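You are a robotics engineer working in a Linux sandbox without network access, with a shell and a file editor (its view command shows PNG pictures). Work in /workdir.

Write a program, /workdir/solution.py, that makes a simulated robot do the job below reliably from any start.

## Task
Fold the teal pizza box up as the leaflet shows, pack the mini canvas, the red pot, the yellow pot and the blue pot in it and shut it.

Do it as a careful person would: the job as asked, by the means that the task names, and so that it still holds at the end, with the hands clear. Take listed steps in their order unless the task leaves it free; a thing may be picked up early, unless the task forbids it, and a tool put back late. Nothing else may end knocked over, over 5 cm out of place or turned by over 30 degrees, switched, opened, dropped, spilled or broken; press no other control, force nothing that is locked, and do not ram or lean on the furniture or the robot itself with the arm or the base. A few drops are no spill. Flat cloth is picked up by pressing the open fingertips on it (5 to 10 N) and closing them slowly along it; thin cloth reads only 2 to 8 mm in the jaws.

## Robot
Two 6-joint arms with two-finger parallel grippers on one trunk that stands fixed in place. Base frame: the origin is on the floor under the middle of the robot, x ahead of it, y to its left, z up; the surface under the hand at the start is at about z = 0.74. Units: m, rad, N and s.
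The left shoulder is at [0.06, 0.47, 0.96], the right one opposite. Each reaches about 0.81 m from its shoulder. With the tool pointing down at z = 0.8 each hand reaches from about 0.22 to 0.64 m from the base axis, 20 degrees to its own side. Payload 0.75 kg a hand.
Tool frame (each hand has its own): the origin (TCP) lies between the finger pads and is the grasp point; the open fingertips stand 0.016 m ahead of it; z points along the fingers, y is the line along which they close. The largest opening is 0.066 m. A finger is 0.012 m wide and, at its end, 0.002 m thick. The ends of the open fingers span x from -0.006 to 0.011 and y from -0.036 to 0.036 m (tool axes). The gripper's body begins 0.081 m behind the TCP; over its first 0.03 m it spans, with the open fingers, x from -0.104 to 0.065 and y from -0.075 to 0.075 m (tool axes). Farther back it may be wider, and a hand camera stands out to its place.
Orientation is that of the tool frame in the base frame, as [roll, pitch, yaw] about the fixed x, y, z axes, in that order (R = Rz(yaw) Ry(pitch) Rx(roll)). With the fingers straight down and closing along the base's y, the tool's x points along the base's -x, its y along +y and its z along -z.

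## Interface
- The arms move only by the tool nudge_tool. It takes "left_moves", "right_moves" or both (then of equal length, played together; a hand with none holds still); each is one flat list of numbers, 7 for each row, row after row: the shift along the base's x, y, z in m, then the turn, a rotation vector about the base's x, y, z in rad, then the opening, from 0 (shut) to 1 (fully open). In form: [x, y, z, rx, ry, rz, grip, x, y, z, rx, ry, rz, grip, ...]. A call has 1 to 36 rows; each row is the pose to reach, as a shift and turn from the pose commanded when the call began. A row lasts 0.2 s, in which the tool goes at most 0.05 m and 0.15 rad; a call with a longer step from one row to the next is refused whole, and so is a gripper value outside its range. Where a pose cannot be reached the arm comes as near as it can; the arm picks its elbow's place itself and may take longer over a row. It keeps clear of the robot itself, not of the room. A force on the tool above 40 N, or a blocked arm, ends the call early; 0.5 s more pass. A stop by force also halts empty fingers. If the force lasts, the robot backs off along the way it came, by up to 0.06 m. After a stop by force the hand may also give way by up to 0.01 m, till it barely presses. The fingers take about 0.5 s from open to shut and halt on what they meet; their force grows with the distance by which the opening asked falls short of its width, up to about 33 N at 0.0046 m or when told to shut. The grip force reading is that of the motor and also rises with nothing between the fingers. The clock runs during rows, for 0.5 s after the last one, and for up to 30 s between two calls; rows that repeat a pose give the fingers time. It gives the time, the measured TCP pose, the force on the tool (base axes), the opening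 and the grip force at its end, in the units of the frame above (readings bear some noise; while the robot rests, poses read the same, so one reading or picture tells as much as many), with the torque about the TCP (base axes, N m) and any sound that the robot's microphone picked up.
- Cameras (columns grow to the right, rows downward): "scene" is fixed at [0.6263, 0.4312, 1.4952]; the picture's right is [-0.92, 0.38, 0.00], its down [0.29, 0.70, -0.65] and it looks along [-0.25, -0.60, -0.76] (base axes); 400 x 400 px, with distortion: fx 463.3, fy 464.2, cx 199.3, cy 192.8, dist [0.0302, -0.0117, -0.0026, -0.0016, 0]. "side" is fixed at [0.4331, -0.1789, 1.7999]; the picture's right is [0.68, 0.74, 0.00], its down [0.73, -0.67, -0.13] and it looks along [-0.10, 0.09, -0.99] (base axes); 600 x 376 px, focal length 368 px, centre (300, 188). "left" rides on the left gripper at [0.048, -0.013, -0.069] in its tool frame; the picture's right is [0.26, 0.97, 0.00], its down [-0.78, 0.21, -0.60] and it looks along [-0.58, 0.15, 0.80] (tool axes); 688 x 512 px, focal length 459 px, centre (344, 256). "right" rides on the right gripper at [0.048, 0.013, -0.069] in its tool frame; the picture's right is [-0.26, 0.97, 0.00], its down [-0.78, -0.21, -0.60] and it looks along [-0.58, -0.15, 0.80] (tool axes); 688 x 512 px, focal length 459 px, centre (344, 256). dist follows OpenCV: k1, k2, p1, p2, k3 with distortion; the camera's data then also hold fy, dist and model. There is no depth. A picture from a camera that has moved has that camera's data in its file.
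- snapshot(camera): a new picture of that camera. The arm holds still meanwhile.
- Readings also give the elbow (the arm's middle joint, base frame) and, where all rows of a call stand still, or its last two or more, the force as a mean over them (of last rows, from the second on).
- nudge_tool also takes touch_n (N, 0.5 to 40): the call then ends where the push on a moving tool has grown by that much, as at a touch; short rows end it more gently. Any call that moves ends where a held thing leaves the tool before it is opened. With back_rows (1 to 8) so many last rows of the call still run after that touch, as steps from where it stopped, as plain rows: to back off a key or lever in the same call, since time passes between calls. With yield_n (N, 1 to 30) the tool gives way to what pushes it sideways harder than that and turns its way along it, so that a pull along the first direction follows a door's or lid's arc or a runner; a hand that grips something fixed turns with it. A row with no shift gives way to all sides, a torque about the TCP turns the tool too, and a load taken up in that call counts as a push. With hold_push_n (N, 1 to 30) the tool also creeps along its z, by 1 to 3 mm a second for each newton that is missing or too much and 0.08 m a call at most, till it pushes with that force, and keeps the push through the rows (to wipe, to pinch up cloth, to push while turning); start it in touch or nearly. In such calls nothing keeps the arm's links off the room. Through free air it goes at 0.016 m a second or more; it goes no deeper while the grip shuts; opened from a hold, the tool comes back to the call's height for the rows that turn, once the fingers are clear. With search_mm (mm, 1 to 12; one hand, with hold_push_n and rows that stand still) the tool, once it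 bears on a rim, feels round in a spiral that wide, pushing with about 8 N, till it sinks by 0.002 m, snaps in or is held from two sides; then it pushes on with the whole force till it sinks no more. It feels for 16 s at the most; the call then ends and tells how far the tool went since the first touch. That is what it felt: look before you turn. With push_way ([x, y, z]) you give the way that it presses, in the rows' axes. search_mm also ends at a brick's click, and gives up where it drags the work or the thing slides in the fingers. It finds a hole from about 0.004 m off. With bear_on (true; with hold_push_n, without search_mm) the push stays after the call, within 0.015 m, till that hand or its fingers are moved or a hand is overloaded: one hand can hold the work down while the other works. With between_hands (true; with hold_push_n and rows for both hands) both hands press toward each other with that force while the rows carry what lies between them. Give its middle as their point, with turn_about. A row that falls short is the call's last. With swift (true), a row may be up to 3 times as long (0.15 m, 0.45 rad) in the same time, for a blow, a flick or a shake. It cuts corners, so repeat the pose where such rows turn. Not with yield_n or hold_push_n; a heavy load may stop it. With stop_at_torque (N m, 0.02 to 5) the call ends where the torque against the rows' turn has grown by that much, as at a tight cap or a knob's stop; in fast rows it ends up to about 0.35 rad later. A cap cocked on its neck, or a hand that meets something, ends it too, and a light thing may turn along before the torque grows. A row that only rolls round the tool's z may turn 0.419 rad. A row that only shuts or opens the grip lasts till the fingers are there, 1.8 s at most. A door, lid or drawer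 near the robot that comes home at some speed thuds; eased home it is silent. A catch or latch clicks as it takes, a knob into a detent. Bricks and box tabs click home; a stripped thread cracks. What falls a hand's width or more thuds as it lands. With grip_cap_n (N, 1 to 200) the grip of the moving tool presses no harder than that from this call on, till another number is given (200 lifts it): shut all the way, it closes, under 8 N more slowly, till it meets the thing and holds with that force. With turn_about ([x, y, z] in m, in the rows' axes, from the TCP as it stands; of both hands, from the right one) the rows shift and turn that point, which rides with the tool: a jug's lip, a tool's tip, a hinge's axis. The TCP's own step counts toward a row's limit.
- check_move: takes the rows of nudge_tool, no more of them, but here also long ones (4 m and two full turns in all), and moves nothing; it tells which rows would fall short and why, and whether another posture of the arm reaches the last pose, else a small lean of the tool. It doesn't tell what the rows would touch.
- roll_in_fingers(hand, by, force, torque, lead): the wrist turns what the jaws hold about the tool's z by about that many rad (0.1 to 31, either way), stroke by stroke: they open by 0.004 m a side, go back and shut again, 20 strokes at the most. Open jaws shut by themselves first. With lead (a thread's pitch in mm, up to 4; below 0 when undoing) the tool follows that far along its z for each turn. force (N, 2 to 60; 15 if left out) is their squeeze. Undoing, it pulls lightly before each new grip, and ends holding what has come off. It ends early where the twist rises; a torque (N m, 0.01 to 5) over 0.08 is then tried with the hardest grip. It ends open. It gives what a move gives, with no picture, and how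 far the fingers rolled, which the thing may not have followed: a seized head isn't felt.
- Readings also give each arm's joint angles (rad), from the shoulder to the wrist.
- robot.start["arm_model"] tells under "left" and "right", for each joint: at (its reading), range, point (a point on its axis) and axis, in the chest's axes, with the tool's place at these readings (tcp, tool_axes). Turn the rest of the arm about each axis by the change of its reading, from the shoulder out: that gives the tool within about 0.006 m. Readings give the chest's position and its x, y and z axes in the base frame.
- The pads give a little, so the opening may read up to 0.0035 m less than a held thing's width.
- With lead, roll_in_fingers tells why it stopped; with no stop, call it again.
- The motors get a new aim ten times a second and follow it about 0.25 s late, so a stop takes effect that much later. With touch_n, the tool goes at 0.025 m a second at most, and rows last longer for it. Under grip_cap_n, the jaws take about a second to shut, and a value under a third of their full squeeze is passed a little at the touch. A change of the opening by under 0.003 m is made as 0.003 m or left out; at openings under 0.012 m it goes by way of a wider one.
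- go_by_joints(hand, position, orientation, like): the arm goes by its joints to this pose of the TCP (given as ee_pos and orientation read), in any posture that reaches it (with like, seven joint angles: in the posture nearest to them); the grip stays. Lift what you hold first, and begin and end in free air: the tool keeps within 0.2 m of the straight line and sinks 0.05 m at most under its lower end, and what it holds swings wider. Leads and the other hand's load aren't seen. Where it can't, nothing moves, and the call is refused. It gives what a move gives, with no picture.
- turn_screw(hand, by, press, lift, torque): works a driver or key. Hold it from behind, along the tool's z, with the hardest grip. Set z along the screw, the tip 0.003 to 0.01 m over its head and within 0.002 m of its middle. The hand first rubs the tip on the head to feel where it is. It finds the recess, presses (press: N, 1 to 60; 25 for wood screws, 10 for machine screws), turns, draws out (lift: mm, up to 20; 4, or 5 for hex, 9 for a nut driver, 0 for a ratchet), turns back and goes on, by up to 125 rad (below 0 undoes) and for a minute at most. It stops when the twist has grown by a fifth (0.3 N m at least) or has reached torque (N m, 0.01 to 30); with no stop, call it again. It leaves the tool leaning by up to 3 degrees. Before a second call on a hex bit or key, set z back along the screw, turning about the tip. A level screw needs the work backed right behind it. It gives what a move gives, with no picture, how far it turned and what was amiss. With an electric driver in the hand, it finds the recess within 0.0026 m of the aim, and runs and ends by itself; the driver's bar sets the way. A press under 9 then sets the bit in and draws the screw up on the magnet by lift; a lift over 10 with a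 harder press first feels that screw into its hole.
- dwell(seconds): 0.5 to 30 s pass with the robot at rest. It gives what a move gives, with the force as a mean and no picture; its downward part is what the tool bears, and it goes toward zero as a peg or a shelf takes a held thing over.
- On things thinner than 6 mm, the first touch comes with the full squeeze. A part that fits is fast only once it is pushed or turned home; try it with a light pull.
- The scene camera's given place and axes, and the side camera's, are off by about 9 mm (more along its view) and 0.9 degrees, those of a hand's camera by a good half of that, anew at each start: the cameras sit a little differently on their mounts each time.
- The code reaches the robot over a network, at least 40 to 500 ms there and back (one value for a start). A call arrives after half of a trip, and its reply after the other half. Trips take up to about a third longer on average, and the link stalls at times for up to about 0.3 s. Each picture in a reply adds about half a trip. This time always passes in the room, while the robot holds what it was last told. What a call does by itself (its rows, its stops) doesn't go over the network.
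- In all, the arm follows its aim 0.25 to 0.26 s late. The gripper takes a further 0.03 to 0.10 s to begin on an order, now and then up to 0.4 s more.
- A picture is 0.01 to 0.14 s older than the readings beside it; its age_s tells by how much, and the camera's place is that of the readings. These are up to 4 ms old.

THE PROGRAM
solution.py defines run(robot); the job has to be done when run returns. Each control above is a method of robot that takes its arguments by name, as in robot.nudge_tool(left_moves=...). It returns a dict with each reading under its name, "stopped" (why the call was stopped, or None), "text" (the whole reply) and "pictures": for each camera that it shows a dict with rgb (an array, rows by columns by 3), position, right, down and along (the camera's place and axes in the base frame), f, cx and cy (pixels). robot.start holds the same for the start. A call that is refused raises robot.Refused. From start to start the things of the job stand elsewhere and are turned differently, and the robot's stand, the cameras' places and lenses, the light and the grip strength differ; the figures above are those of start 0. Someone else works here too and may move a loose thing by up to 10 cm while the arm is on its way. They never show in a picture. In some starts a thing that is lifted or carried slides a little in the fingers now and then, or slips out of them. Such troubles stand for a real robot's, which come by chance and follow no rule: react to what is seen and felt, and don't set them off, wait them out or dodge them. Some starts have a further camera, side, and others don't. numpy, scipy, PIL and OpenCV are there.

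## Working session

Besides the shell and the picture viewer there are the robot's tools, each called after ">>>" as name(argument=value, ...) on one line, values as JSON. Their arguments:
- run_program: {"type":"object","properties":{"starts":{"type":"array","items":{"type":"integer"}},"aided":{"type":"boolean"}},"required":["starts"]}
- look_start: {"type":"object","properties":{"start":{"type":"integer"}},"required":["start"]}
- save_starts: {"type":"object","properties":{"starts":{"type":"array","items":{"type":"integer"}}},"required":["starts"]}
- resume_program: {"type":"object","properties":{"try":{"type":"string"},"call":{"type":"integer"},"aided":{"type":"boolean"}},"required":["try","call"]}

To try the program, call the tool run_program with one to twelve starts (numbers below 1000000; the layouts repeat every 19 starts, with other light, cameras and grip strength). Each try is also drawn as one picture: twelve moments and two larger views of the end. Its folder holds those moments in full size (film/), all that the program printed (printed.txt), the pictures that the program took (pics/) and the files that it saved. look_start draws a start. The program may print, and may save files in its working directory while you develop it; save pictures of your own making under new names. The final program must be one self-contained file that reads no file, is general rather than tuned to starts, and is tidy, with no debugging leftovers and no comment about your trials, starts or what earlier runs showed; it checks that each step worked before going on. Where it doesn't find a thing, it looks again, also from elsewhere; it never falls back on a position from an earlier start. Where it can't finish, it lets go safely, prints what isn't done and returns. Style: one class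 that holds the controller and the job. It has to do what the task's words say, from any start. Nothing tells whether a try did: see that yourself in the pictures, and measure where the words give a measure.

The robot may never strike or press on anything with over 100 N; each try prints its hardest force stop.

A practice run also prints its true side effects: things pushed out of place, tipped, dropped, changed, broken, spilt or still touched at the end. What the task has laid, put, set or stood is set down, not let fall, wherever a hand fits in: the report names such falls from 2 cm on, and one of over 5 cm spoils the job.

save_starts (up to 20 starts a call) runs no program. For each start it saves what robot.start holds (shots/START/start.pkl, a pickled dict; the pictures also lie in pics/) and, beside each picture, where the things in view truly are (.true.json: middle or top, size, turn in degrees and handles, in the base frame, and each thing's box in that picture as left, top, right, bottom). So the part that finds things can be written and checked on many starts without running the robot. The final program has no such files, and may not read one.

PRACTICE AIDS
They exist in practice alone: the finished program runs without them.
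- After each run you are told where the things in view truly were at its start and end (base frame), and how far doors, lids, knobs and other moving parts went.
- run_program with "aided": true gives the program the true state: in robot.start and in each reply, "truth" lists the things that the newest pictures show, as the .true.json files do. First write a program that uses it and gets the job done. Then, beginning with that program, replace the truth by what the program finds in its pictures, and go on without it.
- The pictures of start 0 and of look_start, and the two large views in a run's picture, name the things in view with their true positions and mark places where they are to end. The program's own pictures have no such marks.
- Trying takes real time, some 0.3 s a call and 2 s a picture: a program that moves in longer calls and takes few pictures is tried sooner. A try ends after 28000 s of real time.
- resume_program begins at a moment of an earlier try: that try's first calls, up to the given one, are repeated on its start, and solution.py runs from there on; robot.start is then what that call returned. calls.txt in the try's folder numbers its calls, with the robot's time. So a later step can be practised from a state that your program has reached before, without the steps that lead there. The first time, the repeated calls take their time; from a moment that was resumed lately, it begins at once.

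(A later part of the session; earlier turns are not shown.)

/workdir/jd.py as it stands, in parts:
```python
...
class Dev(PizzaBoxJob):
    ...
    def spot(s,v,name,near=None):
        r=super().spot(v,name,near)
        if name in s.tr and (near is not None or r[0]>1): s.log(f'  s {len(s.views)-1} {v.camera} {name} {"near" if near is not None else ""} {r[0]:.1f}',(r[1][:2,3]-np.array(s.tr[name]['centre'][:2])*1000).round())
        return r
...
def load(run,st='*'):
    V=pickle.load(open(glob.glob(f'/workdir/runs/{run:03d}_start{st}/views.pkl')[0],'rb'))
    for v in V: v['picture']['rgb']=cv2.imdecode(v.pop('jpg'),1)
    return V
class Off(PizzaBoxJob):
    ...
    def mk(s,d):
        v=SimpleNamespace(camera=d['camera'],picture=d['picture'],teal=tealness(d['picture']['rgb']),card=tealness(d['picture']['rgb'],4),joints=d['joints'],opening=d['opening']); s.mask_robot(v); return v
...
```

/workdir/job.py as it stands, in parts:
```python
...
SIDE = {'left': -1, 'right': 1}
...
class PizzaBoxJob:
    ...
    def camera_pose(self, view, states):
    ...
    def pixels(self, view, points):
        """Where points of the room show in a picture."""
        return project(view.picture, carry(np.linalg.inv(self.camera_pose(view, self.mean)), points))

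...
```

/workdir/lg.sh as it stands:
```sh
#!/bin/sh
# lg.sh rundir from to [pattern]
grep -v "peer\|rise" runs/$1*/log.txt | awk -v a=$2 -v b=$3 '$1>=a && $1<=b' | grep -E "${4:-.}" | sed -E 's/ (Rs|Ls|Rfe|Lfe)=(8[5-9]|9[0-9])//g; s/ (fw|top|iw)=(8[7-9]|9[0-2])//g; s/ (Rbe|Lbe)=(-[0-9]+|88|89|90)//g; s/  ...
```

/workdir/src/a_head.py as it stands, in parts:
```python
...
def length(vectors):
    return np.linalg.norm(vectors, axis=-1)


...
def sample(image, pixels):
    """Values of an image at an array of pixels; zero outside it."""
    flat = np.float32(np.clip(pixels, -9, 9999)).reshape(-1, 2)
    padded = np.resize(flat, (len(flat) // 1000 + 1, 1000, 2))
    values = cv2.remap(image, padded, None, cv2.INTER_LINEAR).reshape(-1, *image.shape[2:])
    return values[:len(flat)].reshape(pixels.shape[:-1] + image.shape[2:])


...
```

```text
truly, parts that move: teal pizza box left back ear turns from 90 (shut) to 0 (open) degrees: 0 at the start, -32.5 to 149.4 on the way, 89.5 at the end; teal pizza box left lid wing turns from 90 (shut) to 0 (open) degrees: 0 at the start, 0 to 146.7 on the way, 88 at the end; teal pizza box inner wall turns from 90 (shut) to 0 (open) degrees: 0 at the start, -0.2 to 109.2 on the way, 90.1 at the end; teal pizza box left side turns from 90 (shut) to 0 (open) degrees: 0 at the start, 0 to 149.4 on the way, 89.6 at the end; teal pizza box back wall turns from 90 (shut) to 0 (open) degrees: -0 at the start, -0.4 to 90.5 on the way, 88.3 at the end; teal pizza box wall top turns from 90 (shut) to 0 (open) degrees: -0 at the start, -0.4 to 98.1 on the way, 89.1 at the end; teal pizza box lid turns from 90 (shut) to 0 (open) degrees: 0 at the start, -2.4 to 94.5 on the way, 93.9 at the end; teal pizza box front wall turns from 90 (shut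) to 0 (open) degrees: -0 at the start, -0.1 to 90.6 on the way, 89.4 at the end
[] | 395,-7,165 Rs=90 Rfe=90 Rbe=90 Lbe=90 fw=89 top=89 iw=90 bw=88 lid=94 flap=86

start 169: the program ran to its end; ended at 1227 s after 662 calls; force stops 0; side effects: none; picture: runs/087_start169/film.png
truly, at the start (base frame, m): teal pizza box middle [0.408, -0.032, 0.741], turned 177.0 degrees; mini canvas middle [0.551, 0.341, 0.749], turned -136.0 degrees; teal pizza box inside top [0.408, -0.034, 0.743], turned 177.0 degrees; red pot middle [0.433, 0.311, 0.75], turned -96.0 degrees; yellow pot middle [0.379, 0.222, 0.75], turned -60.0 degrees; blue pot middle [0.285, 0.218, 0.75], turned -122.0 degrees; teal pizza box right side middle [0.296, -0.026, 0.741], turned to 0.0 degrees (shut 90.0, open 0.0); teal pizza box right front ear middle [0.303, 0.091, 0.741], turned to -0.0 degrees (shut 90.0, open 0.0); teal pizza box front wall middle [0.415, 0.085, 0.741], turned to -0.0 degrees (shut 90.0, open 0.0); teal pizza box right back ear middle [0.289, -0.142, 0.741], turned to 0.0 degrees (shut 90.0, open 0.0); teal pizza box back wall middle [0.401, -0.15, 0.741], turned to -0.0 degrees (shut 90.0, open 0.0); teal pizza box wall top middle [0.416, 0.113, 0.741], turned to -0.0 degrees (shut 90.0, open 0.0); teal pizza box left side middle [0.52, -0.039, 0.741], turned to 0.0 degrees (shut 90.0, open 0.0); teal pizza box inner wall middle [0.418, 0.142, 0.741], turned to 0.0 degrees (shut 90.0, open 0.0); teal pizza box left front ear middle [0.527, 0.078, 0.741], turned to -0.0 degrees (shut 90.0, open 0.0); teal pizza box left back ear middle [0.513, -0.156, 0.741], turned to 0.0 degrees (shut 90.0, open 0.0)
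truly, at the end (base frame, m): teal pizza box middle [0.397, -0.008, 0.741], turned 165.0 degrees; mini canvas middle [0.363, -0.031, 0.752], turned 165.0 degrees; teal pizza box inside top [0.397, -0.009, 0.743], turned 165.0 degrees; red pot middle [0.425, -0.048, 0.753], turned -163.0 degrees; yellow pot middle [0.441, 0.02, 0.753], turned -111.0 degrees; blue pot middle [0.374, 0.04, 0.753], turned -179.0 degrees; teal pizza box right front ear middle [0.365, 0.092, 0.767], turned to 89.6 degrees (shut 90.0, open 0.0); teal pizza box back wall middle [0.374, -0.097, 0.767], turned to 88.6 degrees (shut 90.0, open 0.0); teal pizza box wall top middle [0.42, 0.078, 0.793], turned to 89.7 degrees (shut 90.0, open 0.0); teal pizza box right back ear middle [0.319, -0.078, 0.767], turned to 89.5 degrees (shut 90.0, open 0.0); teal pizza box left back ear middle [0.431, -0.108, 0.767], turned to 89.5 degrees (shut 90.0, open 0.0); teal pizza box front wall middle [0.421, 0.081, 0.767], turned to 89.4 degrees (shut 90.0, open 0.0); teal pizza box inner wall middle [0.419, 0.074, 0.767], turned to 89.5 degrees (shut 90.0, open 0.0); teal pizza box lid flap middle [0.418, 0.07, 0.765], turned to 86.3 degrees (shut 90.0, open 0.0); teal pizza box lid middle [0.396, -0.014, 0.789], turned to 93.6 degrees (shut 90.0, open 0.0); teal pizza box right side middle [0.314, 0.014, 0.767], turned to 89.7 degrees (shut 90.0, open 0.0)
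truly, parts that move: teal pizza box right side turns from 90 (shut) to 0 (open) degrees: 0 at the start, 0 to 156.5 on the way, 89.7 at the end; teal pizza box right front ear turns from 90 (shut) to 0 (open) degrees: -0 at the start, -57.7 to 150 on the way, 89.6 at the end; teal pizza box front wall turns from 90 (shut) to 0 (open) degrees: -0 at the start, -0.3 to 90.6 on the way, 89.4 at the end; teal pizza box right back ear turns from 90 (shut) to 0 (open) degrees: 0 at the start, -58.1 to 149.7 on the way, 89.5 at the end; teal pizza box back wall turns from 90 (shut) to 0 (open) degrees: -0 at the start, -0.8 to 90.5 on the way, 88.6 at the end; teal pizza box wall top turns from 90 (shut) to 0 (open) degrees: -0 at the start, -0.4 to 98 on the way, 89.7 at the end; teal pizza box left side turns from 90 (shut) to 0 (open) degrees: 0 at the start, 0 to 147.4 on the way, 89.6 at the end; teal pizza box inner wall turns from 90 (shut) to 0 (open) degrees: 0 at the start, 0 to 109.3 on the way, 89.5 at the end
['14:532:the yellow pot is not in the jaws'] | 397,-8,165 Rs=90 Rfe=90 Rbe=90 Lbe=90 fw=89 top=90 iw=90 bw=89 lid=94 flap=86

start 170: the program ran to its end; ended at 1175 s after 647 calls; force stops 0; side effects: none; picture: runs/087_start170/film.png
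truly, at the start (base frame, m): teal pizza box middle [0.505, -0.002, 0.741], turned -173.0 degrees; mini canvas middle [0.342, 0.317, 0.749], turned -88.0 degrees; teal pizza box inside top [0.505, -0.004, 0.743], turned -173.0 degrees; red pot middle [0.538, 0.286, 0.75], turned -21.0 degrees; yellow pot middle [0.465, 0.304, 0.75], turned 8.0 degrees; blue pot middle [0.352, 0.211, 0.75], turned 123.0 degrees; teal pizza box right side middle [0.394, -0.015, 0.741], turned to 0.0 degrees (shut 90.0, open 0.0); teal pizza box right back ear middle [0.408, -0.131, 0.741], turned to 0.0 degrees (shut 90.0, open 0.0); teal pizza box right front ear middle [0.38, 0.101, 0.741], turned to -0.0 degrees (shut 90.0, open 0.0); teal pizza box back wall middle [0.519, -0.118, 0.741], turned to -0.0 degrees (shut 90.0, open 0.0); teal pizza box front wall middle [0.491, 0.114, 0.741], turned to -0.0 degrees (shut 90.0, open 0.0); teal pizza box wall top middle [0.488, 0.143, 0.741], turned to -0.0 degrees (shut 90.0, open 0.0); teal pizza box right lid wing middle [0.432, -0.245, 0.741], turned to 0.0 degrees (shut 90.0, open 0.0); teal pizza box inner wall middle [0.484, 0.171, 0.741], turned to 0.0 degrees (shut 90.0, open 0.0); teal pizza box left side middle [0.617, 0.011, 0.741], turned to 0.0 degrees (shut 90.0, open 0.0); teal pizza box lid middle [0.533, -0.23, 0.741], turned to 0.0 degrees (shut 90.0, open 0.0)
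truly, at the end (base frame, m): teal pizza box middle [0.391, -0.009, 0.741], turned 165.0 degrees; mini canvas middle [0.357, -0.032, 0.752], turned 166.0 degrees; teal pizza box inside top [0.391, -0.011, 0.743], turned 165.0 degrees; red pot middle [0.419, -0.049, 0.753], turned -91.0 degrees; yellow pot middle [0.433, 0.018, 0.753], turned -76.0 degrees; blue pot middle [0.369, 0.042, 0.753], turned 59.0 degrees; teal pizza box back wall middle [0.367, -0.099, 0.767], turned to 87.7 degrees (shut 90.0, open 0.0); teal pizza box right front ear middle [0.358, 0.091, 0.767], turned to 89.6 degrees (shut 90.0, open 0.0); teal pizza box wall top middle [0.414, 0.076, 0.792], turned to 90.9 degrees (shut 90.0, open 0.0); teal pizza box right back ear middle [0.312, -0.08, 0.767], turned to 89.5 degrees (shut 90.0, open 0.0); teal pizza box left back ear middle [0.425, -0.11, 0.767], turned to 89.5 degrees (shut 90.0, open 0.0); teal pizza box front wall middle [0.415, 0.079, 0.767], turned to 89.4 degrees (shut 90.0, open 0.0); teal pizza box inner wall middle [0.413, 0.073, 0.767], turned to 88.3 degrees (shut 90.0, open 0.0); teal pizza box lid flap middle [0.412, 0.068, 0.765], turned to 85.3 degrees (shut 90.0, open 0.0); teal pizza box lid middle [0.389, -0.016, 0.789], turned to 94.4 degrees (shut 90.0, open 0.0); teal pizza box right side middle [0.307, 0.013, 0.767], turned to 89.6 degrees (shut 90.0, open 0.0)
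truly, parts that move: teal pizza box right side turns from 90 (shut) to 0 (open) degrees: 0 at the start, 0 to 154.6 on the way, 89.6 at the end; teal pizza box right back ear turns from 90 (shut) to 0 (open) degrees: 0 at the start, -52 to 149.6 on the way, 89.5 at the end; teal pizza box right front ear turns from 90 (shut) to 0 (open) degrees: -0 at the start, -51.6 to 149.7 on the way, 89.6 at the end; teal pizza box back wall turns from 90 (shut) to 0 (open) degrees: -0 at the start, -1.2 to 90.5 on the way, 87.7 at the end; teal pizza box front wall turns from 90 (shut) to 0 (open) degrees: -0 at the start, -0.1 to 90.6 on the way, 89.4 at the end; teal pizza box wall top turns from 90 (shut) to 0 (open) degrees: -0 at the start, -0.5 to 98.3 on the way, 90.9 at the end; teal pizza box right lid wing turns from 90 (shut) to 0 (open) degrees: 0 at the start, -0.1 to 147.9 on the way, 88 at the end; teal pizza box inner wall turns from 90 (shut) to 0 (open) degrees: 0 at the start, 0 to 109.5 on the way, 88.3 at the end
[] | 391,-9,165 Rs=90 Rfe=90 Rbe=90 Lbe=90 fw=89 top=91 iw=88 bw=88 lid=94 flap=85

start 171: the program ran to its end; ended at 1308 s after 751 calls; force stops 0; side effects: none; picture: runs/087_start171/film.png
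truly, at the start (base frame, m): teal pizza box middle [0.285, -0.173, 0.741], turned 147.0 degrees; mini canvas middle [0.594, -0.101, 0.749], turned 26.0 degrees; teal pizza box inside top [0.284, -0.175, 0.743], turned 147.0 degrees; red pot middle [0.593, 0.11, 0.75], turned -42.0 degrees; yellow pot middle [0.407, 0.128, 0.75], turned 27.0 degrees; blue pot middle [0.509, 0.05, 0.75], turned -168.0 degrees; teal pizza box front wall middle [0.349, -0.075, 0.741], turned to -0.0 degrees (shut 90.0, open 0.0); teal pizza box left side middle [0.378, -0.235, 0.741], turned to 0.0 degrees (shut 90.0, open 0.0); teal pizza box wall top middle [0.365, -0.051, 0.741], turned to -0.0 degrees (shut 90.0, open 0.0); teal pizza box left front ear middle [0.443, -0.137, 0.741], turned to -0.0 degrees (shut 90.0, open 0.0); teal pizza box inner wall middle [0.381, -0.027, 0.741], turned to 0.0 degrees (shut 90.0, open 0.0); teal pizza box right side middle [0.191, -0.111, 0.741], turned to 0.0 degrees (shut 90.0, open 0.0); teal pizza box right front ear middle [0.256, -0.013, 0.741], turned to -0.0 degrees (shut 90.0, open 0.0); teal pizza box back wall middle [0.22, -0.271, 0.741], turned to -0.0 degrees (shut 90.0, open 0.0); teal pizza box left back ear middle [0.314, -0.332, 0.741], turned to 0.0 degrees (shut 90.0, open 0.0); teal pizza box right back ear middle [0.127, -0.209, 0.741], turned to 0.0 degrees (shut 90.0, open 0.0)
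truly, at the end (base frame, m): teal pizza box middle [0.396, -0.018, 0.741], turned 163.0 degrees; mini canvas middle [0.363, -0.036, 0.752], turned -16.0 degrees; teal pizza box inside top [0.395, -0.02, 0.743], turned 163.0 degrees; red pot middle [0.421, -0.059, 0.753], turned -98.0 degrees; yellow pot middle [0.437, 0.01, 0.753], turned -35.0 degrees; blue pot middle [0.375, 0.037, 0.753], turned 132.0 degrees; teal pizza box back wall middle [0.369, -0.107, 0.767], turned to 87.7 degrees (shut 90.0, open 0.0); teal pizza box right front ear middle [0.366, 0.083, 0.767], turned to 89.6 degrees (shut 90.0, open 0.0); teal pizza box left back ear middle [0.426, -0.119, 0.767], turned to 89.5 degrees (shut 90.0, open 0.0); teal pizza box wall top middle [0.421, 0.067, 0.793], turned to 87.7 degrees (shut 90.0, open 0.0); teal pizza box front wall middle [0.422, 0.07, 0.767], turned to 89.4 degrees (shut 90.0, open 0.0); teal pizza box inner wall middle [0.42, 0.063, 0.768], turned to 91.5 degrees (shut 90.0, open 0.0); teal pizza box lid flap middle [0.419, 0.059, 0.765], turned to 85.2 degrees (shut 90.0, open 0.0); teal pizza box lid middle [0.394, -0.025, 0.789], turned to 94.5 degrees (shut 90.0, open 0.0); teal pizza box right side middle [0.313, 0.007, 0.767], turned to 89.6 degrees (shut 90.0, open 0.0); teal pizza box right lid wing middle [0.315, 0.002, 0.769], turned to 88.0 degrees (shut 90.0, open 0.0)
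truly, parts that move: teal pizza box front wall turns from 90 (shut) to 0 (open) degrees: -0 at the start, -0.1 to 90.6 on the way, 89.4 at the end; teal pizza box left side turns from 90 (shut) to 0 (open) degrees: 0 at the start, -0.1 to 147.3 on the way, 89.6 at the end; teal pizza box wall top turns from 90 (shut) to 0 (open) degrees: -0 at the start, -0.5 to 98.2 on the way, 87.7 at the end; teal pizza box left front ear turns from 90 (shut) to 0 (open) degrees: -0 at the start, -25.9 to 149 on the way, 89.6 at the end; teal pizza box inner wall turns from 90 (shut) to 0 (open) degrees: 0 at the start, -0.3 to 109.6 on the way, 91.5 at the end; teal pizza box right side turns from 90 (shut) to 0 (open) degrees: 0 at the start, 0 to 154 on the way, 89.6 at the end; teal pizza box right front ear turns from 90 (shut) to 0 (open) degrees: -0 at the start, -49.1 to 149.5 on the way, 89.6 at the end; teal pizza box back wall turns from 90 (shut) to 0 (open) degrees: -0 at the start, -1.4 to 90.5 on the way, 87.7 at the end
[] | 396,-18,163 Rs=90 Rfe=90 Rbe=90 Lbe=90 fw=89 top=88 iw=92 bw=88 lid=94 flap=85

start 172: the program ran to its end; ended at 367 s after 210 calls; force stops 0; side effects: none; picture: runs/087_start172/film.png
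truly, at the start (base frame, m): teal pizza box middle [0.4, -0.052, 0.741], turned -169.0 degrees; mini canvas middle [0.441, 0.362, 0.749], turned 84.0 degrees; teal pizza box inside top [0.4, -0.054, 0.743], turned -169.0 degrees; red pot middle [0.559, 0.237, 0.75], turned 165.0 degrees; yellow pot middle [0.314, 0.322, 0.75], turned -98.0 degrees; blue pot middle [0.449, 0.219, 0.75], turned -108.0 degrees; teal pizza box right side middle [0.29, -0.075, 0.741], turned to 0.0 degrees (shut 90.0, open 0.0); teal pizza box front wall middle [0.376, 0.062, 0.741], turned to -0.0 degrees (shut 90.0, open 0.0); teal pizza box right front ear middle [0.267, 0.04, 0.741], turned to -0.0 degrees (shut 90.0, open 0.0); teal pizza box wall top middle [0.371, 0.091, 0.741], turned to -0.0 degrees (shut 90.0, open 0.0); teal pizza box inner wall middle [0.365, 0.119, 0.741], turned to 0.0 degrees (shut 90.0, open 0.0); teal pizza box left side middle [0.51, -0.03, 0.741], turned to 0.0 degrees (shut 90.0, open 0.0); teal pizza box back wall middle [0.423, -0.167, 0.741], turned to -0.0 degrees (shut 90.0, open 0.0); teal pizza box right back ear middle [0.313, -0.189, 0.741], turned to 0.0 degrees (shut 90.0, open 0.0); teal pizza box left front ear middle [0.486, 0.085, 0.741], turned to -0.0 degrees (shut 90.0, open 0.0); teal pizza box left back ear middle [0.533, -0.145, 0.741], turned to 0.0 degrees (shut 90.0, open 0.0)
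truly, at the end (base frame, m): teal pizza box middle [0.4, -0.052, 0.741], turned -169.0 degrees; mini canvas middle [0.441, 0.362, 0.749], turned 84.0 degrees; teal pizza box inside top [0.4, -0.054, 0.743], turned -169.0 degrees; red pot middle [0.559, 0.237, 0.75], turned 165.0 degrees; yellow pot middle [0.314, 0.322, 0.75], turned -98.0 degrees; blue pot middle [0.449, 0.219, 0.75], turned -108.0 degrees; teal pizza box right lid wing middle [0.346, -0.301, 0.741], turned to 0.0 degrees (shut 90.0, open 0.0); teal pizza box right back ear middle [0.313, -0.189, 0.741], turned to 0.0 degrees (shut 90.0, open 0.0); teal pizza box lid middle [0.445, -0.277, 0.741], turned to 0.0 degrees (shut 90.0, open 0.0); teal pizza box back wall middle [0.423, -0.167, 0.741], turned to -0.0 degrees (shut 90.0, open 0.0); teal pizza box inner wall middle [0.365, 0.119, 0.741], turned to 0.0 degrees (shut 90.0, open 0.0); teal pizza box wall top middle [0.371, 0.091, 0.741], turned to -0.0 degrees (shut 90.0, open 0.0); teal pizza box lid flap middle [0.467, -0.382, 0.741], turned to 0.0 degrees (shut 90.0, open 0.0); teal pizza box right side middle [0.29, -0.075, 0.741], turned to 0.0 degrees (shut 90.0, open 0.0); teal pizza box front wall middle [0.376, 0.062, 0.741], turned to -0.0 degrees (shut 90.0, open 0.0); teal pizza box left lid wing middle [0.546, -0.26, 0.741], turned to 0.0 degrees (shut 90.0, open 0.0)
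truly, parts that move: teal pizza box right side turns from 90 (shut) to 0 (open) degrees: 0 at the start, 0 to 0 on the way, 0 at the end; teal pizza box front wall turns from 90 (shut) to 0 (open) degrees: -0 at the start, -0 to -0 on the way, -0 at the end; teal pizza box right front ear turns from 90 (shut) to 0 (open) degrees: -0 at the start, -0 to -0 on the way, -0 at the end; teal pizza box wall top turns from 90 (shut) to 0 (open) degrees: -0 at the start, -0 to -0 on the way, -0 at the end; teal pizza box inner wall turns from 90 (shut) to 0 (open) degrees: 0 at the start, 0 to 0 on the way, 0 at the end; teal pizza box left side turns from 90 (shut) to 0 (open) degrees: 0 at the start, 0 to 0 on the way, 0 at the end; teal pizza box back wall turns from 90 (shut) to 0 (open) degrees: -0 at the start, -0 to -0 on the way, -0 at the end; teal pizza box right back ear turns from 90 (shut) to 0 (open) degrees: 0 at the start, 0 to 0 on the way, 0 at the end
FAILED 3 ['3:104:the mini canvas is not to be seen', '3:153:the mini canvas is not to be seen', '3:202:the mini canvas is not to be seen'] | 400,-52,191

start 173: the program ran to its end; ended at 1321 s after 665 calls; force stops 0; side effects: none; picture: runs/087_start173/film.png
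truly, at the start (base frame, m): teal pizza box middle [0.31, -0.181, 0.741], turned 157.0 degrees; mini canvas middle [0.603, 0.239, 0.749], turned -50.0 degrees; teal pizza box inside top [0.309, -0.182, 0.743], turned 157.0 degrees; red pot middle [0.365, 0.129, 0.75], turned 47.0 degrees; yellow pot middle [0.526, 0.153, 0.75], turned 160.0 degrees; blue pot middle [0.455, 0.03, 0.75], turned -26.0 degrees; teal pizza box front wall middle [0.357, -0.073, 0.741], turned to -0.0 degrees (shut 90.0, open 0.0); teal pizza box wall top middle [0.368, -0.047, 0.741], turned to -0.0 degrees (shut 90.0, open 0.0); teal pizza box inner wall middle [0.38, -0.021, 0.741], turned to 0.0 degrees (shut 90.0, open 0.0); teal pizza box right front ear middle [0.254, -0.028, 0.741], turned to -0.0 degrees (shut 90.0, open 0.0); teal pizza box left front ear middle [0.46, -0.118, 0.741], turned to -0.0 degrees (shut 90.0, open 0.0); teal pizza box right side middle [0.207, -0.136, 0.741], turned to 0.0 degrees (shut 90.0, open 0.0); teal pizza box left side middle [0.413, -0.226, 0.741], turned to 0.0 degrees (shut 90.0, open 0.0); teal pizza box back wall middle [0.263, -0.288, 0.741], turned to -0.0 degrees (shut 90.0, open 0.0); teal pizza box right back ear middle [0.161, -0.243, 0.741], turned to 0.0 degrees (shut 90.0, open 0.0); teal pizza box left back ear middle [0.366, -0.333, 0.741], turned to 0.0 degrees (shut 90.0, open 0.0)
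truly, at the end (base frame, m): teal pizza box middle [0.395, -0.006, 0.741], turned 166.0 degrees; mini canvas middle [0.36, -0.029, 0.752], turned 166.0 degrees; teal pizza box inside top [0.394, -0.008, 0.743], turned 166.0 degrees; red pot middle [0.421, -0.049, 0.753], turned -11.0 degrees; yellow pot middle [0.434, 0.019, 0.753], turned 88.0 degrees; blue pot middle [0.372, 0.045, 0.753], turned -82.0 degrees; teal pizza box back wall middle [0.372, -0.096, 0.767], turned to 87.7 degrees (shut 90.0, open 0.0); teal pizza box right front ear middle [0.361, 0.094, 0.767], turned to 89.6 degrees (shut 90.0, open 0.0); teal pizza box right back ear middle [0.316, -0.078, 0.767], turned to 89.5 degrees (shut 90.0, open 0.0); teal pizza box wall top middle [0.417, 0.079, 0.792], turned to 91.3 degrees (shut 90.0, open 0.0); teal pizza box left back ear middle [0.429, -0.106, 0.767], turned to 89.6 degrees (shut 90.0, open 0.0); teal pizza box front wall middle [0.418, 0.083, 0.767], turned to 89.4 degrees (shut 90.0, open 0.0); teal pizza box inner wall middle [0.416, 0.076, 0.767], turned to 87.9 degrees (shut 90.0, open 0.0); teal pizza box lid flap middle [0.415, 0.071, 0.765], turned to 85.3 degrees (shut 90.0, open 0.0); teal pizza box lid middle [0.393, -0.013, 0.789], turned to 94.4 degrees (shut 90.0, open 0.0); teal pizza box right side middle [0.311, 0.015, 0.767], turned to 89.6 degrees (shut 90.0, open 0.0)
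truly, parts that move: teal pizza box front wall turns from 90 (shut) to 0 (open) degrees: -0 at the start, -0.1 to 90.6 on the way, 89.4 at the end; teal pizza box wall top turns from 90 (shut) to 0 (open) degrees: -0 at the start, -0.5 to 98.3 on the way, 91.3 at the end; teal pizza box inner wall turns from 90 (shut) to 0 (open) degrees: 0 at the start, -0.4 to 109.9 on the way, 87.9 at the end; teal pizza box right front ear turns from 90 (shut) to 0 (open) degrees: -0 at the start, -44.6 to 148.5 on the way, 89.6 at the end; teal pizza box left front ear turns from 90 (shut) to 0 (open) degrees: -0 at the start, -28 to 147.6 on the way, 89.6 at the end; teal pizza box right side turns from 90 (shut) to 0 (open) degrees: 0 at the start, 0 to 152.7 on the way, 89.6 at the end; teal pizza box left side turns from 90 (shut) to 0 (open) degrees: 0 at the start, 0 to 148.4 on the way, 89.6 at the end; teal pizza box back wall turns from 90 (shut) to 0 (open) degrees: -0 at the start, -1.6 to 90.5 on the way, 87.7 at the end
[] | 395,-6,166 Rs=90 Rfe=90 Rbe=90 Lbe=90 fw=89 top=91 iw=88 bw=88 lid=94 flap=85

start 174: the program ran to its end; ended at 1322 s after 747 calls; force stops 0; side effects: none; picture: runs/087_start174/film.png
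truly, at the start (base frame, m): teal pizza box middle [0.294, -0.192, 0.741], turned 119.0 degrees; mini canvas middle [0.527, 0.007, 0.749], turned -178.0 degrees; teal pizza box inside top [0.293, -0.192, 0.743], turned 119.0 degrees; red pot middle [0.323, 0.09, 0.75], turned -92.0 degrees; yellow pot middle [0.575, -0.098, 0.75], turned 10.0 degrees; blue pot middle [0.437, 0.189, 0.75], turned 14.0 degrees; teal pizza box front wall middle [0.397, -0.135, 0.741], turned to -0.0 degrees (shut 90.0, open 0.0); teal pizza box right front ear middle [0.343, -0.037, 0.741], turned to -0.0 degrees (shut 90.0, open 0.0); teal pizza box wall top middle [0.422, -0.121, 0.741], turned to -0.0 degrees (shut 90.0, open 0.0); teal pizza box left front ear middle [0.451, -0.233, 0.741], turned to -0.0 degrees (shut 90.0, open 0.0); teal pizza box left side middle [0.348, -0.29, 0.741], turned to 0.0 degrees (shut 90.0, open 0.0); teal pizza box inner wall middle [0.447, -0.107, 0.741], turned to 0.0 degrees (shut 90.0, open 0.0); teal pizza box right side middle [0.24, -0.093, 0.741], turned to 0.0 degrees (shut 90.0, open 0.0); teal pizza box back wall middle [0.192, -0.248, 0.741], turned to -0.0 degrees (shut 90.0, open 0.0); teal pizza box left back ear middle [0.246, -0.346, 0.741], turned to 0.0 degrees (shut 90.0, open 0.0); teal pizza box right back ear middle [0.138, -0.15, 0.741], turned to 0.0 degrees (shut 90.0, open 0.0)
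truly, at the end (base frame, m): teal pizza box middle [0.396, -0.012, 0.741], turned 165.0 degrees; mini canvas middle [0.363, -0.029, 0.752], turned 164.0 degrees; yellow pot middle [0.44, 0.014, 0.753], turned 48.0 degrees; blue pot middle [0.373, 0.038, 0.753], turned -55.0 degrees; teal pizza box back wall middle [0.372, -0.101, 0.767], turned to 88.2 degrees (shut 90.0, open 0.0); teal pizza box right front ear middle [0.364, 0.088, 0.767], turned to 89.6 degrees (shut 90.0, open 0.0); teal pizza box wall top middle [0.419, 0.073, 0.793], turned to 87.2 degrees (shut 90.0, open 0.0); teal pizza box left back ear middle [0.429, -0.113, 0.767], turned to 89.5 degrees (shut 90.0, open 0.0); teal pizza box front wall middle [0.42, 0.077, 0.767], turned to 89.4 degrees (shut 90.0, open 0.0); teal pizza box inner wall middle [0.418, 0.07, 0.768], turned to 92.0 degrees (shut 90.0, open 0.0); teal pizza box lid flap middle [0.417, 0.066, 0.765], turned to 85.9 degrees (shut 90.0, open 0.0); teal pizza box lid middle [0.394, -0.018, 0.789], turned to 94.0 degrees (shut 90.0, open 0.0); teal pizza box right side middle [0.312, 0.011, 0.767], turned to 89.6 degrees (shut 90.0, open 0.0); teal pizza box left front ear middle [0.475, 0.058, 0.767], turned to 89.6 degrees (shut 90.0, open 0.0); teal pizza box left lid wing middle [0.475, -0.037, 0.769], turned to 88.0 degrees (shut 90.0, open 0.0); teal pizza box left side middle [0.48, -0.035, 0.767], turned to 89.6 degrees (shut 90.0, open 0.0)
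truly, parts that move: teal pizza box front wall turns from 90 (shut) to 0 (open) degrees: -0 at the start, -0.1 to 90.6 on the way, 89.4 at the end; teal pizza box right front ear turns from 90 (shut) to 0 (open) degrees: -0 at the start, -53.1 to 149.4 on the way, 89.6 at the end; teal pizza box wall top turns from 90 (shut) to 0 (open) degrees: -0 at the start, -0.4 to 98.3 on the way, 87.2 at the end; teal pizza box left front ear turns from 90 (shut) to 0 (open) degrees: -0 at the start, -21.6 to 148.3 on the way, 89.6 at the end; teal pizza box left side turns from 90 (shut) to 0 (open) degrees: 0 at the start, -0.1 to 145.8 on the way, 89.6 at the end; teal pizza box inner wall turns from 90 (shut) to 0 (open) degrees: 0 at the start, 0 to 108.1 on the way, 92 at the end; teal pizza box right side turns from 90 (shut) to 0 (open) degrees: 0 at the start, 0 to 155.1 on the way, 89.6 at the end; teal pizza box back wall turns from 90 (shut) to 0 (open) degrees: -0 at the start, -2.8 to 90.5 on the way, 88.2 at the end
[] | 396,-12,165 Rs=90 Rfe=90 Rbe=90 Lbe=90 fw=89 top=87 iw=92 bw=88 lid=94 flap=86

start 175: the program ran to its end; ended at 1388 s after 642 calls; force stops 0; side effects: none; picture: runs/087_start175/film.png
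truly, at the start (base frame, m): teal pizza box middle [0.495, -0.113, 0.741], turned 179.0 degrees; mini canvas middle [0.603, 0.3, 0.749], turned -88.0 degrees; teal pizza box inside top [0.495, -0.115, 0.743], turned 179.0 degrees; red pot middle [0.546, 0.208, 0.75], turned 152.0 degrees; yellow pot middle [0.446, 0.249, 0.75], turned 116.0 degrees; blue pot middle [0.395, 0.387, 0.75], turned 5.0 degrees; teal pizza box right side middle [0.383, -0.111, 0.741], turned to 0.0 degrees (shut 90.0, open 0.0); teal pizza box right front ear middle [0.386, 0.006, 0.741], turned to -0.0 degrees (shut 90.0, open 0.0); teal pizza box right back ear middle [0.381, -0.228, 0.741], turned to 0.0 degrees (shut 90.0, open 0.0); teal pizza box front wall middle [0.498, 0.004, 0.741], turned to -0.0 degrees (shut 90.0, open 0.0); teal pizza box wall top middle [0.498, 0.033, 0.741], turned to -0.0 degrees (shut 90.0, open 0.0); teal pizza box back wall middle [0.493, -0.231, 0.741], turned to -0.0 degrees (shut 90.0, open 0.0); teal pizza box inner wall middle [0.499, 0.061, 0.741], turned to 0.0 degrees (shut 90.0, open 0.0); teal pizza box left side middle [0.608, -0.116, 0.741], turned to 0.0 degrees (shut 90.0, open 0.0); teal pizza box right lid wing middle [0.389, -0.344, 0.741], turned to 0.0 degrees (shut 90.0, open 0.0); teal pizza box left front ear middle [0.61, 0.002, 0.741], turned to -0.0 degrees (shut 90.0, open 0.0)
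truly, at the end (base frame, m): teal pizza box middle [0.395, -0.008, 0.741], turned 165.0 degrees; mini canvas middle [0.359, -0.03, 0.752], turned 164.0 degrees; teal pizza box inside top [0.394, -0.009, 0.743], turned 165.0 degrees; red pot middle [0.421, -0.049, 0.753], turned 90.0 degrees; yellow pot middle [0.436, 0.019, 0.753], turned 41.0 degrees; blue pot middle [0.374, 0.044, 0.753], turned -87.0 degrees; teal pizza box back wall middle [0.371, -0.097, 0.767], turned to 87.7 degrees (shut 90.0, open 0.0); teal pizza box right front ear middle [0.362, 0.093, 0.767], turned to 89.6 degrees (shut 90.0, open 0.0); teal pizza box wall top middle [0.417, 0.078, 0.793], turned to 86.8 degrees (shut 90.0, open 0.0); teal pizza box right back ear middle [0.316, -0.078, 0.767], turned to 89.5 degrees (shut 90.0, open 0.0); teal pizza box left back ear middle [0.428, -0.108, 0.767], turned to 89.5 degrees (shut 90.0, open 0.0); teal pizza box front wall middle [0.418, 0.081, 0.767], turned to 89.4 degrees (shut 90.0, open 0.0); teal pizza box inner wall middle [0.417, 0.074, 0.768], turned to 92.4 degrees (shut 90.0, open 0.0); teal pizza box lid flap middle [0.415, 0.07, 0.765], turned to 85.3 degrees (shut 90.0, open 0.0); teal pizza box lid middle [0.393, -0.014, 0.789], turned to 94.5 degrees (shut 90.0, open 0.0); teal pizza box right side middle [0.311, 0.015, 0.767], turned to 89.8 degrees (shut 90.0, open 0.0)
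truly, parts that move: teal pizza box right side turns from 90 (shut) to 0 (open) degrees: 0 at the start, 0 to 154.2 on the way, 89.8 at the end; teal pizza box right front ear turns from 90 (shut) to 0 (open) degrees: -0 at the start, -50.1 to 149.7 on the way, 89.6 at the end; teal pizza box right back ear turns from 90 (shut) to 0 (open) degrees: 0 at the start, -50.5 to 150.7 on the way, 89.5 at the end; teal pizza box front wall turns from 90 (shut) to 0 (open) degrees: -0 at the start, -0.1 to 90.6 on the way, 89.4 at the end; teal pizza box wall top turns from 90 (shut) to 0 (open) degrees: -0 at the start, -0.5 to 98.3 on the way, 86.8 at the end; teal pizza box back wall turns from 90 (shut) to 0 (open) degrees: -0 at the start, -0.9 to 90.5 on the way, 87.7 at the end; teal pizza box inner wall turns from 90 (shut) to 0 (open) degrees: 0 at the start, 0 to 107.7 on the way, 92.4 at the end; teal pizza box left side turns from 90 (shut) to 0 (open) degrees: 0 at the start, 0 to 147.5 on the way, 89.6 at the end
[] | 395,-8,165 Rs=90 Rfe=90 Rbe=90 Lbe=90 fw=89 top=87 iw=92 bw=88 lid=94 flap=85

start 176: the program ran to its end; ended at 1137 s after 626 calls; force stops 0; side effects: none; picture: runs/087_start176/film.png
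truly, at the start (base frame, m): teal pizza box middle [0.48, -0.018, 0.741], turned -160.0 degrees; mini canvas middle [0.558, 0.223, 0.749], turned -177.0 degrees; teal pizza box inside top [0.481, -0.019, 0.743], turned -160.0 degrees; red pot middle [0.631, 0.282, 0.75], turned 92.0 degrees; yellow pot middle [0.459, 0.271, 0.75], turned -7.0 degrees; blue pot middle [0.39, 0.257, 0.75], turned 52.0 degrees; teal pizza box inner wall middle [0.419, 0.146, 0.741], turned to 0.0 degrees (shut 90.0, open 0.0); teal pizza box wall top middle [0.429, 0.119, 0.741], turned to -0.0 degrees (shut 90.0, open 0.0); teal pizza box right front ear middle [0.334, 0.053, 0.741], turned to -0.0 degrees (shut 90.0, open 0.0); teal pizza box right side middle [0.375, -0.057, 0.741], turned to 0.0 degrees (shut 90.0, open 0.0); teal pizza box front wall middle [0.439, 0.092, 0.741], turned to -0.0 degrees (shut 90.0, open 0.0); teal pizza box left front ear middle [0.544, 0.132, 0.741], turned to -0.0 degrees (shut 90.0, open 0.0); teal pizza box right back ear middle [0.416, -0.166, 0.741], turned to 0.0 degrees (shut 90.0, open 0.0); teal pizza box back wall middle [0.521, -0.128, 0.741], turned to -0.0 degrees (shut 90.0, open 0.0); teal pizza box left side middle [0.586, 0.022, 0.741], turned to 0.0 degrees (shut 90.0, open 0.0); teal pizza box right lid wing middle [0.466, -0.271, 0.741], turned to 0.0 degrees (shut 90.0, open 0.0)
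truly, at the end (base frame, m): teal pizza box middle [0.39, -0.01, 0.741], turned 165.0 degrees; mini canvas middle [0.358, -0.029, 0.752], turned 165.0 degrees; teal pizza box inside top [0.39, -0.012, 0.743], turned 165.0 degrees; red pot middle [0.418, -0.049, 0.753], turned 23.0 degrees; yellow pot middle [0.434, 0.021, 0.753], turned -85.0 degrees; blue pot middle [0.369, 0.042, 0.753], turned -20.0 degrees; teal pizza box back wall middle [0.366, -0.099, 0.767], turned to 87.6 degrees (shut 90.0, open 0.0); teal pizza box right front ear middle [0.358, 0.09, 0.767], turned to 89.6 degrees (shut 90.0, open 0.0); teal pizza box right back ear middle [0.311, -0.08, 0.767], turned to 89.5 degrees (shut 90.0, open 0.0); teal pizza box left back ear middle [0.423, -0.111, 0.767], turned to 89.5 degrees (shut 90.0, open 0.0); teal pizza box wall top middle [0.414, 0.075, 0.793], turned to 87.9 degrees (shut 90.0, open 0.0); teal pizza box front wall middle [0.415, 0.079, 0.767], turned to 89.4 degrees (shut 90.0, open 0.0); teal pizza box inner wall middle [0.413, 0.072, 0.768], turned to 91.3 degrees (shut 90.0, open 0.0); teal pizza box lid flap middle [0.412, 0.067, 0.765], turned to 85.2 degrees (shut 90.0, open 0.0); teal pizza box lid middle [0.389, -0.017, 0.789], turned to 94.5 degrees (shut 90.0, open 0.0); teal pizza box right side middle [0.307, 0.013, 0.767], turned to 89.6 degrees (shut 90.0, open 0.0)
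truly, parts that move: teal pizza box inner wall turns from 90 (shut) to 0 (open) degrees: 0 at the start, 0 to 103.2 on the way, 91.3 at the end; teal pizza box wall top turns from 90 (shut) to 0 (open) degrees: -0 at the start, -0.4 to 98.3 on the way, 87.9 at the end; teal pizza box right front ear turns from 90 (shut) to 0 (open) degrees: -0 at the start, -53.7 to 149 on the way, 89.6 at the end; teal pizza box right side turns from 90 (shut) to 0 (open) degrees: 0 at the start, 0 to 155.3 on the way, 89.6 at the end; teal pizza box front wall turns from 90 (shut) to 0 (open) degrees: -0 at the start, -0.1 to 90.6 on the way, 89.4 at the end; teal pizza box left front ear turns from 90 (shut) to 0 (open) degrees: -0 at the start, -23.6 to 148.9 on the way, 89.6 at the end; teal pizza box right back ear turns from 90 (shut) to 0 (open) degrees: 0 at the start, -54.1 to 149.3 on the way, 89.5 at the end; teal pizza box back wall turns from 90 (shut) to 0 (open) degrees: -0 at the start, -1.1 to 90.5 on the way, 87.6 at the end
[] | 390,-10,165 Rs=90 Rfe=90 Rbe=90 Lbe=90 fw=89 top=88 iw=91 bw=88 lid=94 flap=85

start 177: the program ran to its end; ended at 1311 s after 704 calls; force stops 0; side effects: none; picture: runs/087_start177/film.png
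truly, at the start (base frame, m): teal pizza box middle [0.353, -0.101, 0.741], turned 156.0 degrees; mini canvas middle [0.607, 0.053, 0.749], turned -36.0 degrees; teal pizza box inside top [0.352, -0.102, 0.743], turned 156.0 degrees; red pot middle [0.4, 0.166, 0.75], turned -153.0 degrees; yellow pot middle [0.57, -0.175, 0.75], turned 171.0 degrees; blue pot middle [0.603, 0.168, 0.75], turned -156.0 degrees; teal pizza box left back ear middle [0.407, -0.253, 0.741], turned to 0.0 degrees (shut 90.0, open 0.0); teal pizza box back wall middle [0.304, -0.208, 0.741], turned to -0.0 degrees (shut 90.0, open 0.0); teal pizza box left side middle [0.455, -0.147, 0.741], turned to 0.0 degrees (shut 90.0, open 0.0); teal pizza box left lid wing middle [0.35, -0.355, 0.741], turned to 0.0 degrees (shut 90.0, open 0.0); teal pizza box lid middle [0.258, -0.31, 0.741], turned to 0.0 degrees (shut 90.0, open 0.0); teal pizza box right back ear middle [0.203, -0.161, 0.741], turned to 0.0 degrees (shut 90.0, open 0.0); teal pizza box right side middle [0.25, -0.054, 0.741], turned to 0.0 degrees (shut 90.0, open 0.0); teal pizza box right front ear middle [0.299, 0.053, 0.741], turned to -0.0 degrees (shut 90.0, open 0.0); teal pizza box left front ear middle [0.503, -0.04, 0.741], turned to -0.0 degrees (shut 90.0, open 0.0); teal pizza box front wall middle [0.401, 0.006, 0.741], turned to -0.0 degrees (shut 90.0, open 0.0)
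truly, at the end (base frame, m): teal pizza box middle [0.391, -0.002, 0.741], turned 166.0 degrees; mini canvas middle [0.357, -0.026, 0.752], turned 169.0 degrees; teal pizza box inside top [0.391, -0.004, 0.743], turned 166.0 degrees; red pot middle [0.419, -0.04, 0.753], turned 173.0 degrees; yellow pot middle [0.435, 0.029, 0.753], turned -143.0 degrees; blue pot middle [0.369, 0.05, 0.753], turned 129.0 degrees; teal pizza box right front ear middle [0.356, 0.097, 0.767], turned to 89.6 degrees (shut 90.0, open 0.0); teal pizza box back wall middle [0.37, -0.091, 0.767], turned to 90.1 degrees (shut 90.0, open 0.0); teal pizza box wall top middle [0.412, 0.084, 0.793], turned to 88.5 degrees (shut 90.0, open 0.0); teal pizza box left back ear middle [0.427, -0.102, 0.767], turned to 89.6 degrees (shut 90.0, open 0.0); teal pizza box front wall middle [0.413, 0.087, 0.767], turned to 89.4 degrees (shut 90.0, open 0.0); teal pizza box inner wall middle [0.411, 0.08, 0.768], turned to 90.7 degrees (shut 90.0, open 0.0); teal pizza box lid flap middle [0.41, 0.076, 0.765], turned to 88.1 degrees (shut 90.0, open 0.0); teal pizza box lid middle [0.39, -0.007, 0.789], turned to 92.1 degrees (shut 90.0, open 0.0); teal pizza box right side middle [0.307, 0.018, 0.767], turned to 89.6 degrees (shut 90.0, open 0.0); teal pizza box right lid wing middle [0.31, 0.015, 0.769], turned to 88.0 degrees (shut 90.0, open 0.0)
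truly, parts that move: teal pizza box left back ear turns from 90 (shut) to 0 (open) degrees: 0 at the start, -25.9 to 149.3 on the way, 89.6 at the end; teal pizza box back wall turns from 90 (shut) to 0 (open) degrees: -0 at the start, -1 to 90.5 on the way, 90.1 at the end; teal pizza box left side turns from 90 (shut) to 0 (open) degrees: 0 at the start, 0 to 147.2 on the way, 89.6 at the end; teal pizza box left lid wing turns from 90 (shut) to 0 (open) degrees: 0 at the start, 0 to 146.9 on the way, 88 at the end; teal pizza box lid turns from 90 (shut) to 0 (open) degrees: 0 at the start, -6.3 to 94.3 on the way, 92.1 at the end; teal pizza box right back ear turns from 90 (shut) to 0 (open) degrees: 0 at the start, -47.2 to 149.9 on the way, 89.6 at the end; teal pizza box right side turns from 90 (shut) to 0 (open) degrees: 0 at the start, 0 to 153.2 on the way, 89.6 at the end; teal pizza box right front ear turns from 90 (shut) to 0 (open) degrees: -0 at the start, -46.8 to 148.9 on the way, 89.6 at the end
['16:674:the lid is not shut'] | 391,-2,166 Rs=90 Rfe=90 Rbe=90 Lbe=90 fw=89 top=88 iw=91 bw=90 lid=92 flap=88
```

```bash
cd /workdir; cp -r src v/src_087; W=150 ./lg.sh 087_start172 55 110 "canvas|SETB"; n=$(grep "STEP 15" runs/087_start177/log.txt | cut -d' ' -f1); W=170 ./lg.sh 087_start177 $n 999 "bring_lid|tuck|shut|SETB|!!| v " | head -60; python - <<'E'
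from jd import *
V=load(87,172); o=Off()
for i,d in enumerate(V[:34]):
    if d['camera'] not in SIDE or 'things' not in d['title']: continue
    o.mean=d['mean']; o.cov=d['cov']; v=o.mk(d); c=np.array([441,362,758.]); px=o.pixels(v,c)
    sc,p=o.spot(v,'mini canvas'); sc2,p2=o.spot(v,'mini canvas',c)
    print(i,d['camera'],px.round(),sample(v.free,px[None]),length(c-o.camera_pose(v,o.mean)[:3,3]).round(),round(float(sc),2),p[:2,3].round(),round(float(sc2),2),p2[:2,3].round())
E
```

```text
101 s 32 left mini canvas near 0.9 [-5. -2.]
104 s 33 left mini canvas near 0.9 [-5. -2.]
104 SETBACK the mini canvas is not to be seen ['find_things:1290', 'survey:1120'] | 400,-52,191 
632 v 87 right 102 e(-1,-4,-1.3,t-0) top+4
632 v 87 left 53 e(-1,-4,-1.3,t-0) top+4
646 v 89 right 82 e(-1,-4,-0.9,t0) top+4
646 v 89 left 61 e(-2,-4,-0.9,t0) top+4
650 bring_lid_over:1965 l[3 -74 51] e[3 -1 -1] o0.0/13 | 390,-5,166 Rw=85 flap=69
652 bring_lid_over:1971 l[4 -73 51] e[4 0 -1] o0.0/13 r[3 309 46] e[3 -1 1] o65.6/0 | 390,-5,166 Lw=87 flap=69
653 bring_lid_over:1972 l[4 -73 51] e[4 0 -1] o0.0/13 r[0 76 138] e[0 1 0] o40.3/0 | 390,-5,166 bw=90 lid=21 Rw=85 Lw=87 flap=69
654 bring_lid_over:1973 l[3 -73 51] e[3 0 -1] o0.0/12 r[-1 20 100] e[-1 0 0] o0.0/1 | 390,-5,166 bw=90 lid=57 Rw=87 Lw=87 flap=69
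655 bring_lid_over:1974 l[1 -123 76] e[1 -1 0] o0.0/13 | 390,-4,166 bw=90 lid=58 Rw=87 Lw=87 flap=69
656 tuck_flap:1984 l[4 -102 84] e[4 6 2] o0.0/13 r[0 15 89] e[0 0 0] o0.0/0 | 390,-4,166 bw=90 lid=65 Rw=88 Lw=88 flap=69
657 tuck_flap:1984 l[2 -90 78] e[2 1 -2] o0.0/13 r[0 14 89] e[0 -1 0] o0.0/1 | 390,-4,166 bw=90 lid=65 Rw=88 Lw=88 flap=81
658 tuck_flap:1984 l[1 -63 60] e[1 2 2] o0.0/13 r[0 14 86] e[0 0 -1] o0.0/1 | 390,-5,166 bw=87 lid=71 Rw=88 Lw=88 flap=114
659 tuck_flap:1984 l[1 -69 58] e[1 1 0] o0.0/12 r[0 8 75] e[0 -1 2] o0.0/1 | 390,-5,166 bw=90 lid=76 Rw=88 Lw=88 flap=121
660 tuck_flap:1984 l[1 -82 54] e[1 -2 -4] o0.0/13 r[1 9 60] e[1 2 -2] o0.0/1 | 389,-6,166 bw=87 lid=89 Rw=88 Lw=88 flap=96
661 tuck_flap:1990 l[0 -140 90] e[0 0 0] o0.0/13 | 389,-7,166 bw=87 lid=90 Rw=88 Lw=88 flap=89
662 shut:2010 r[2 10 51] e[2 3 -4] o0.0/0 | 389,-7,166 bw=88 lid=94 Rw=88 Lw=88
663 pause:shut | 389,-7,166 bw=88 lid=94 Rw=88 Lw=88
664 shut:2012 r[0 8 113] e[0 1 -2] o0.0/1 | 389,-7,166 bw=88 lid=94 Lw=88 flap=86
674 v 91 right 49 e(-7,-17,0.0,t0) 
674 v 91 left 46 e(-6,-15,0.3,t0) 
674 v 91 right 0 e(-1,-2,-0.9,t0) lid-84 flap-16
674 v 91 left 0 e(-1,-2,-0.9,t0) lid-84 flap-16
674 v 91 right 0 e(-1,-2,-0.9,t0) lid-44 flap-14
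674 v 91 left 0 e(-1,-2,-0.9,t0) lid-44 flap-14
674 v 91 right 41 e(-7,-12,2.5,t0) lid-17 flap-26
674 v 91 left 52 e(-8,-12,2.6,t0) lid-16 flap-23
674 v 91 right 0 e(-1,-2,-0.9,t0) lid-16
674 v 91 left 72 e(-4,-6,0.8,t0) lid-6
674 v 91 right 49 e(-7,-17,0.0,t0) 
674 v 91 left 42 e(-7,-16,0.3,t0) 
674 SETBACK the lid is not shut ['shut:2017'] | 389,-7,166 lid=94 Rw=88 Lw=88 flap=86
688 v 93 right 90 e(-5,-5,0.7,t0) lid-5
688 v 93 left 46 e(-4,-6,0.7,t0) lid-4
692 shut:2010 r[2 13 51] e[2 6 -4] o0.0/6 | 390,-4,166 bw=90 lid=92 Rw=88 Lw=88 flap=89
693 pause:shut | 391,-3,166 bw=90 lid=92 Rw=88 Lw=88 flap=89
694 shut:2012 r[0 7 112] e[0 1 -3] o0.0/6 | 391,-2,166 bw=90 lid=92 Rw=88 Lw=88 flap=88
702 v 95 right 52 e(-3,-16,-0.3,t0) 
702 v 95 left 76 e(-1,-12,-0.2,t0) fw+4 lid-4
702 v 95 right 63 e(-3,-15,-0.1,t0) lid-82 flap-18
702 v 95 left 0 e(-3,-15,-0.1,t0) lid-82 flap-18
702 v 95 right 0 e(-6,-11,0.7,t0) lid-42 flap-16
702 v 95 left 25 e(-3,-11,0.6,t0) lid-42 flap-16
702 v 95 right 41 e(-7,-12,3.5,t0) lid-15 flap-28
702 v 95 left 46 e(-7,-12,3.3,t0) lid-14 flap-23
702 v 95 right 95 e(-4,-16,0.2,t0) lid-5
702 v 95 left 60 e(-3,-15,0.3,t0) lid-12
702 v 95 right 68 e(-1,-4,0.4,t0) 
702 v 95 left 91 e(-1,-4,0.5,t0) 
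702 STEP 16 shutting the box t=1304 wall=2156 cpu=35 | 391,-2,166 lid=92 Rw=88 Lw=88 flap=88 e(-1,-4,0.5,t0) 
21 left [246. 108.] [1.] 302.0 0.89 [435. 360.] 0.89 [435. 360.]
22 left [504. 223.] [0.] 356.0 0.86 [322. 164.] 0.83 [431. 486.]
23 left [1023. -832.] [0.] 379.0 0.82 [715. 138.] 0.0 [311. 232.]
24 left [433. 148.] [1.] 313.0 0.9 [436. 361.] 0.82 [522. 237.]
25 left [ 778. -139.] [0.] 349.0 0.83 [724. 175.] 0.83 [565. 264.]
26 left [255. 229.] [1.] 342.0 0.91 [437. 360.] 0.91 [437. 360.]
27 left [ 785. -281.] [0.] 342.0 0.76 [663. -49.] 0.79 [520. 237.]
28 left [583.  42.] [1.] 320.0 0.79 [196. 195.] 0.78 [317. 294.]
29 right [1180.  -40.] [0.] 531.0 0.84 [680.  18.] 0.0 [311. 232.]
30 left [689.  47.] [0.] 351.0 0.86 [680.  -2.] 0.83 [523. 237.]
31 right [1973. -957.] [0.] 557.0 0.65 [ 298. -226.] 0.0 [311. 232.]
32 left [318. 202.] [1.] 219.0 0.91 [436. 360.] 0.91 [436. 360.]
33 left [327. 189.] [1.] 218.0 0.88 [436. 360.] 0.88 [436. 360.]
```

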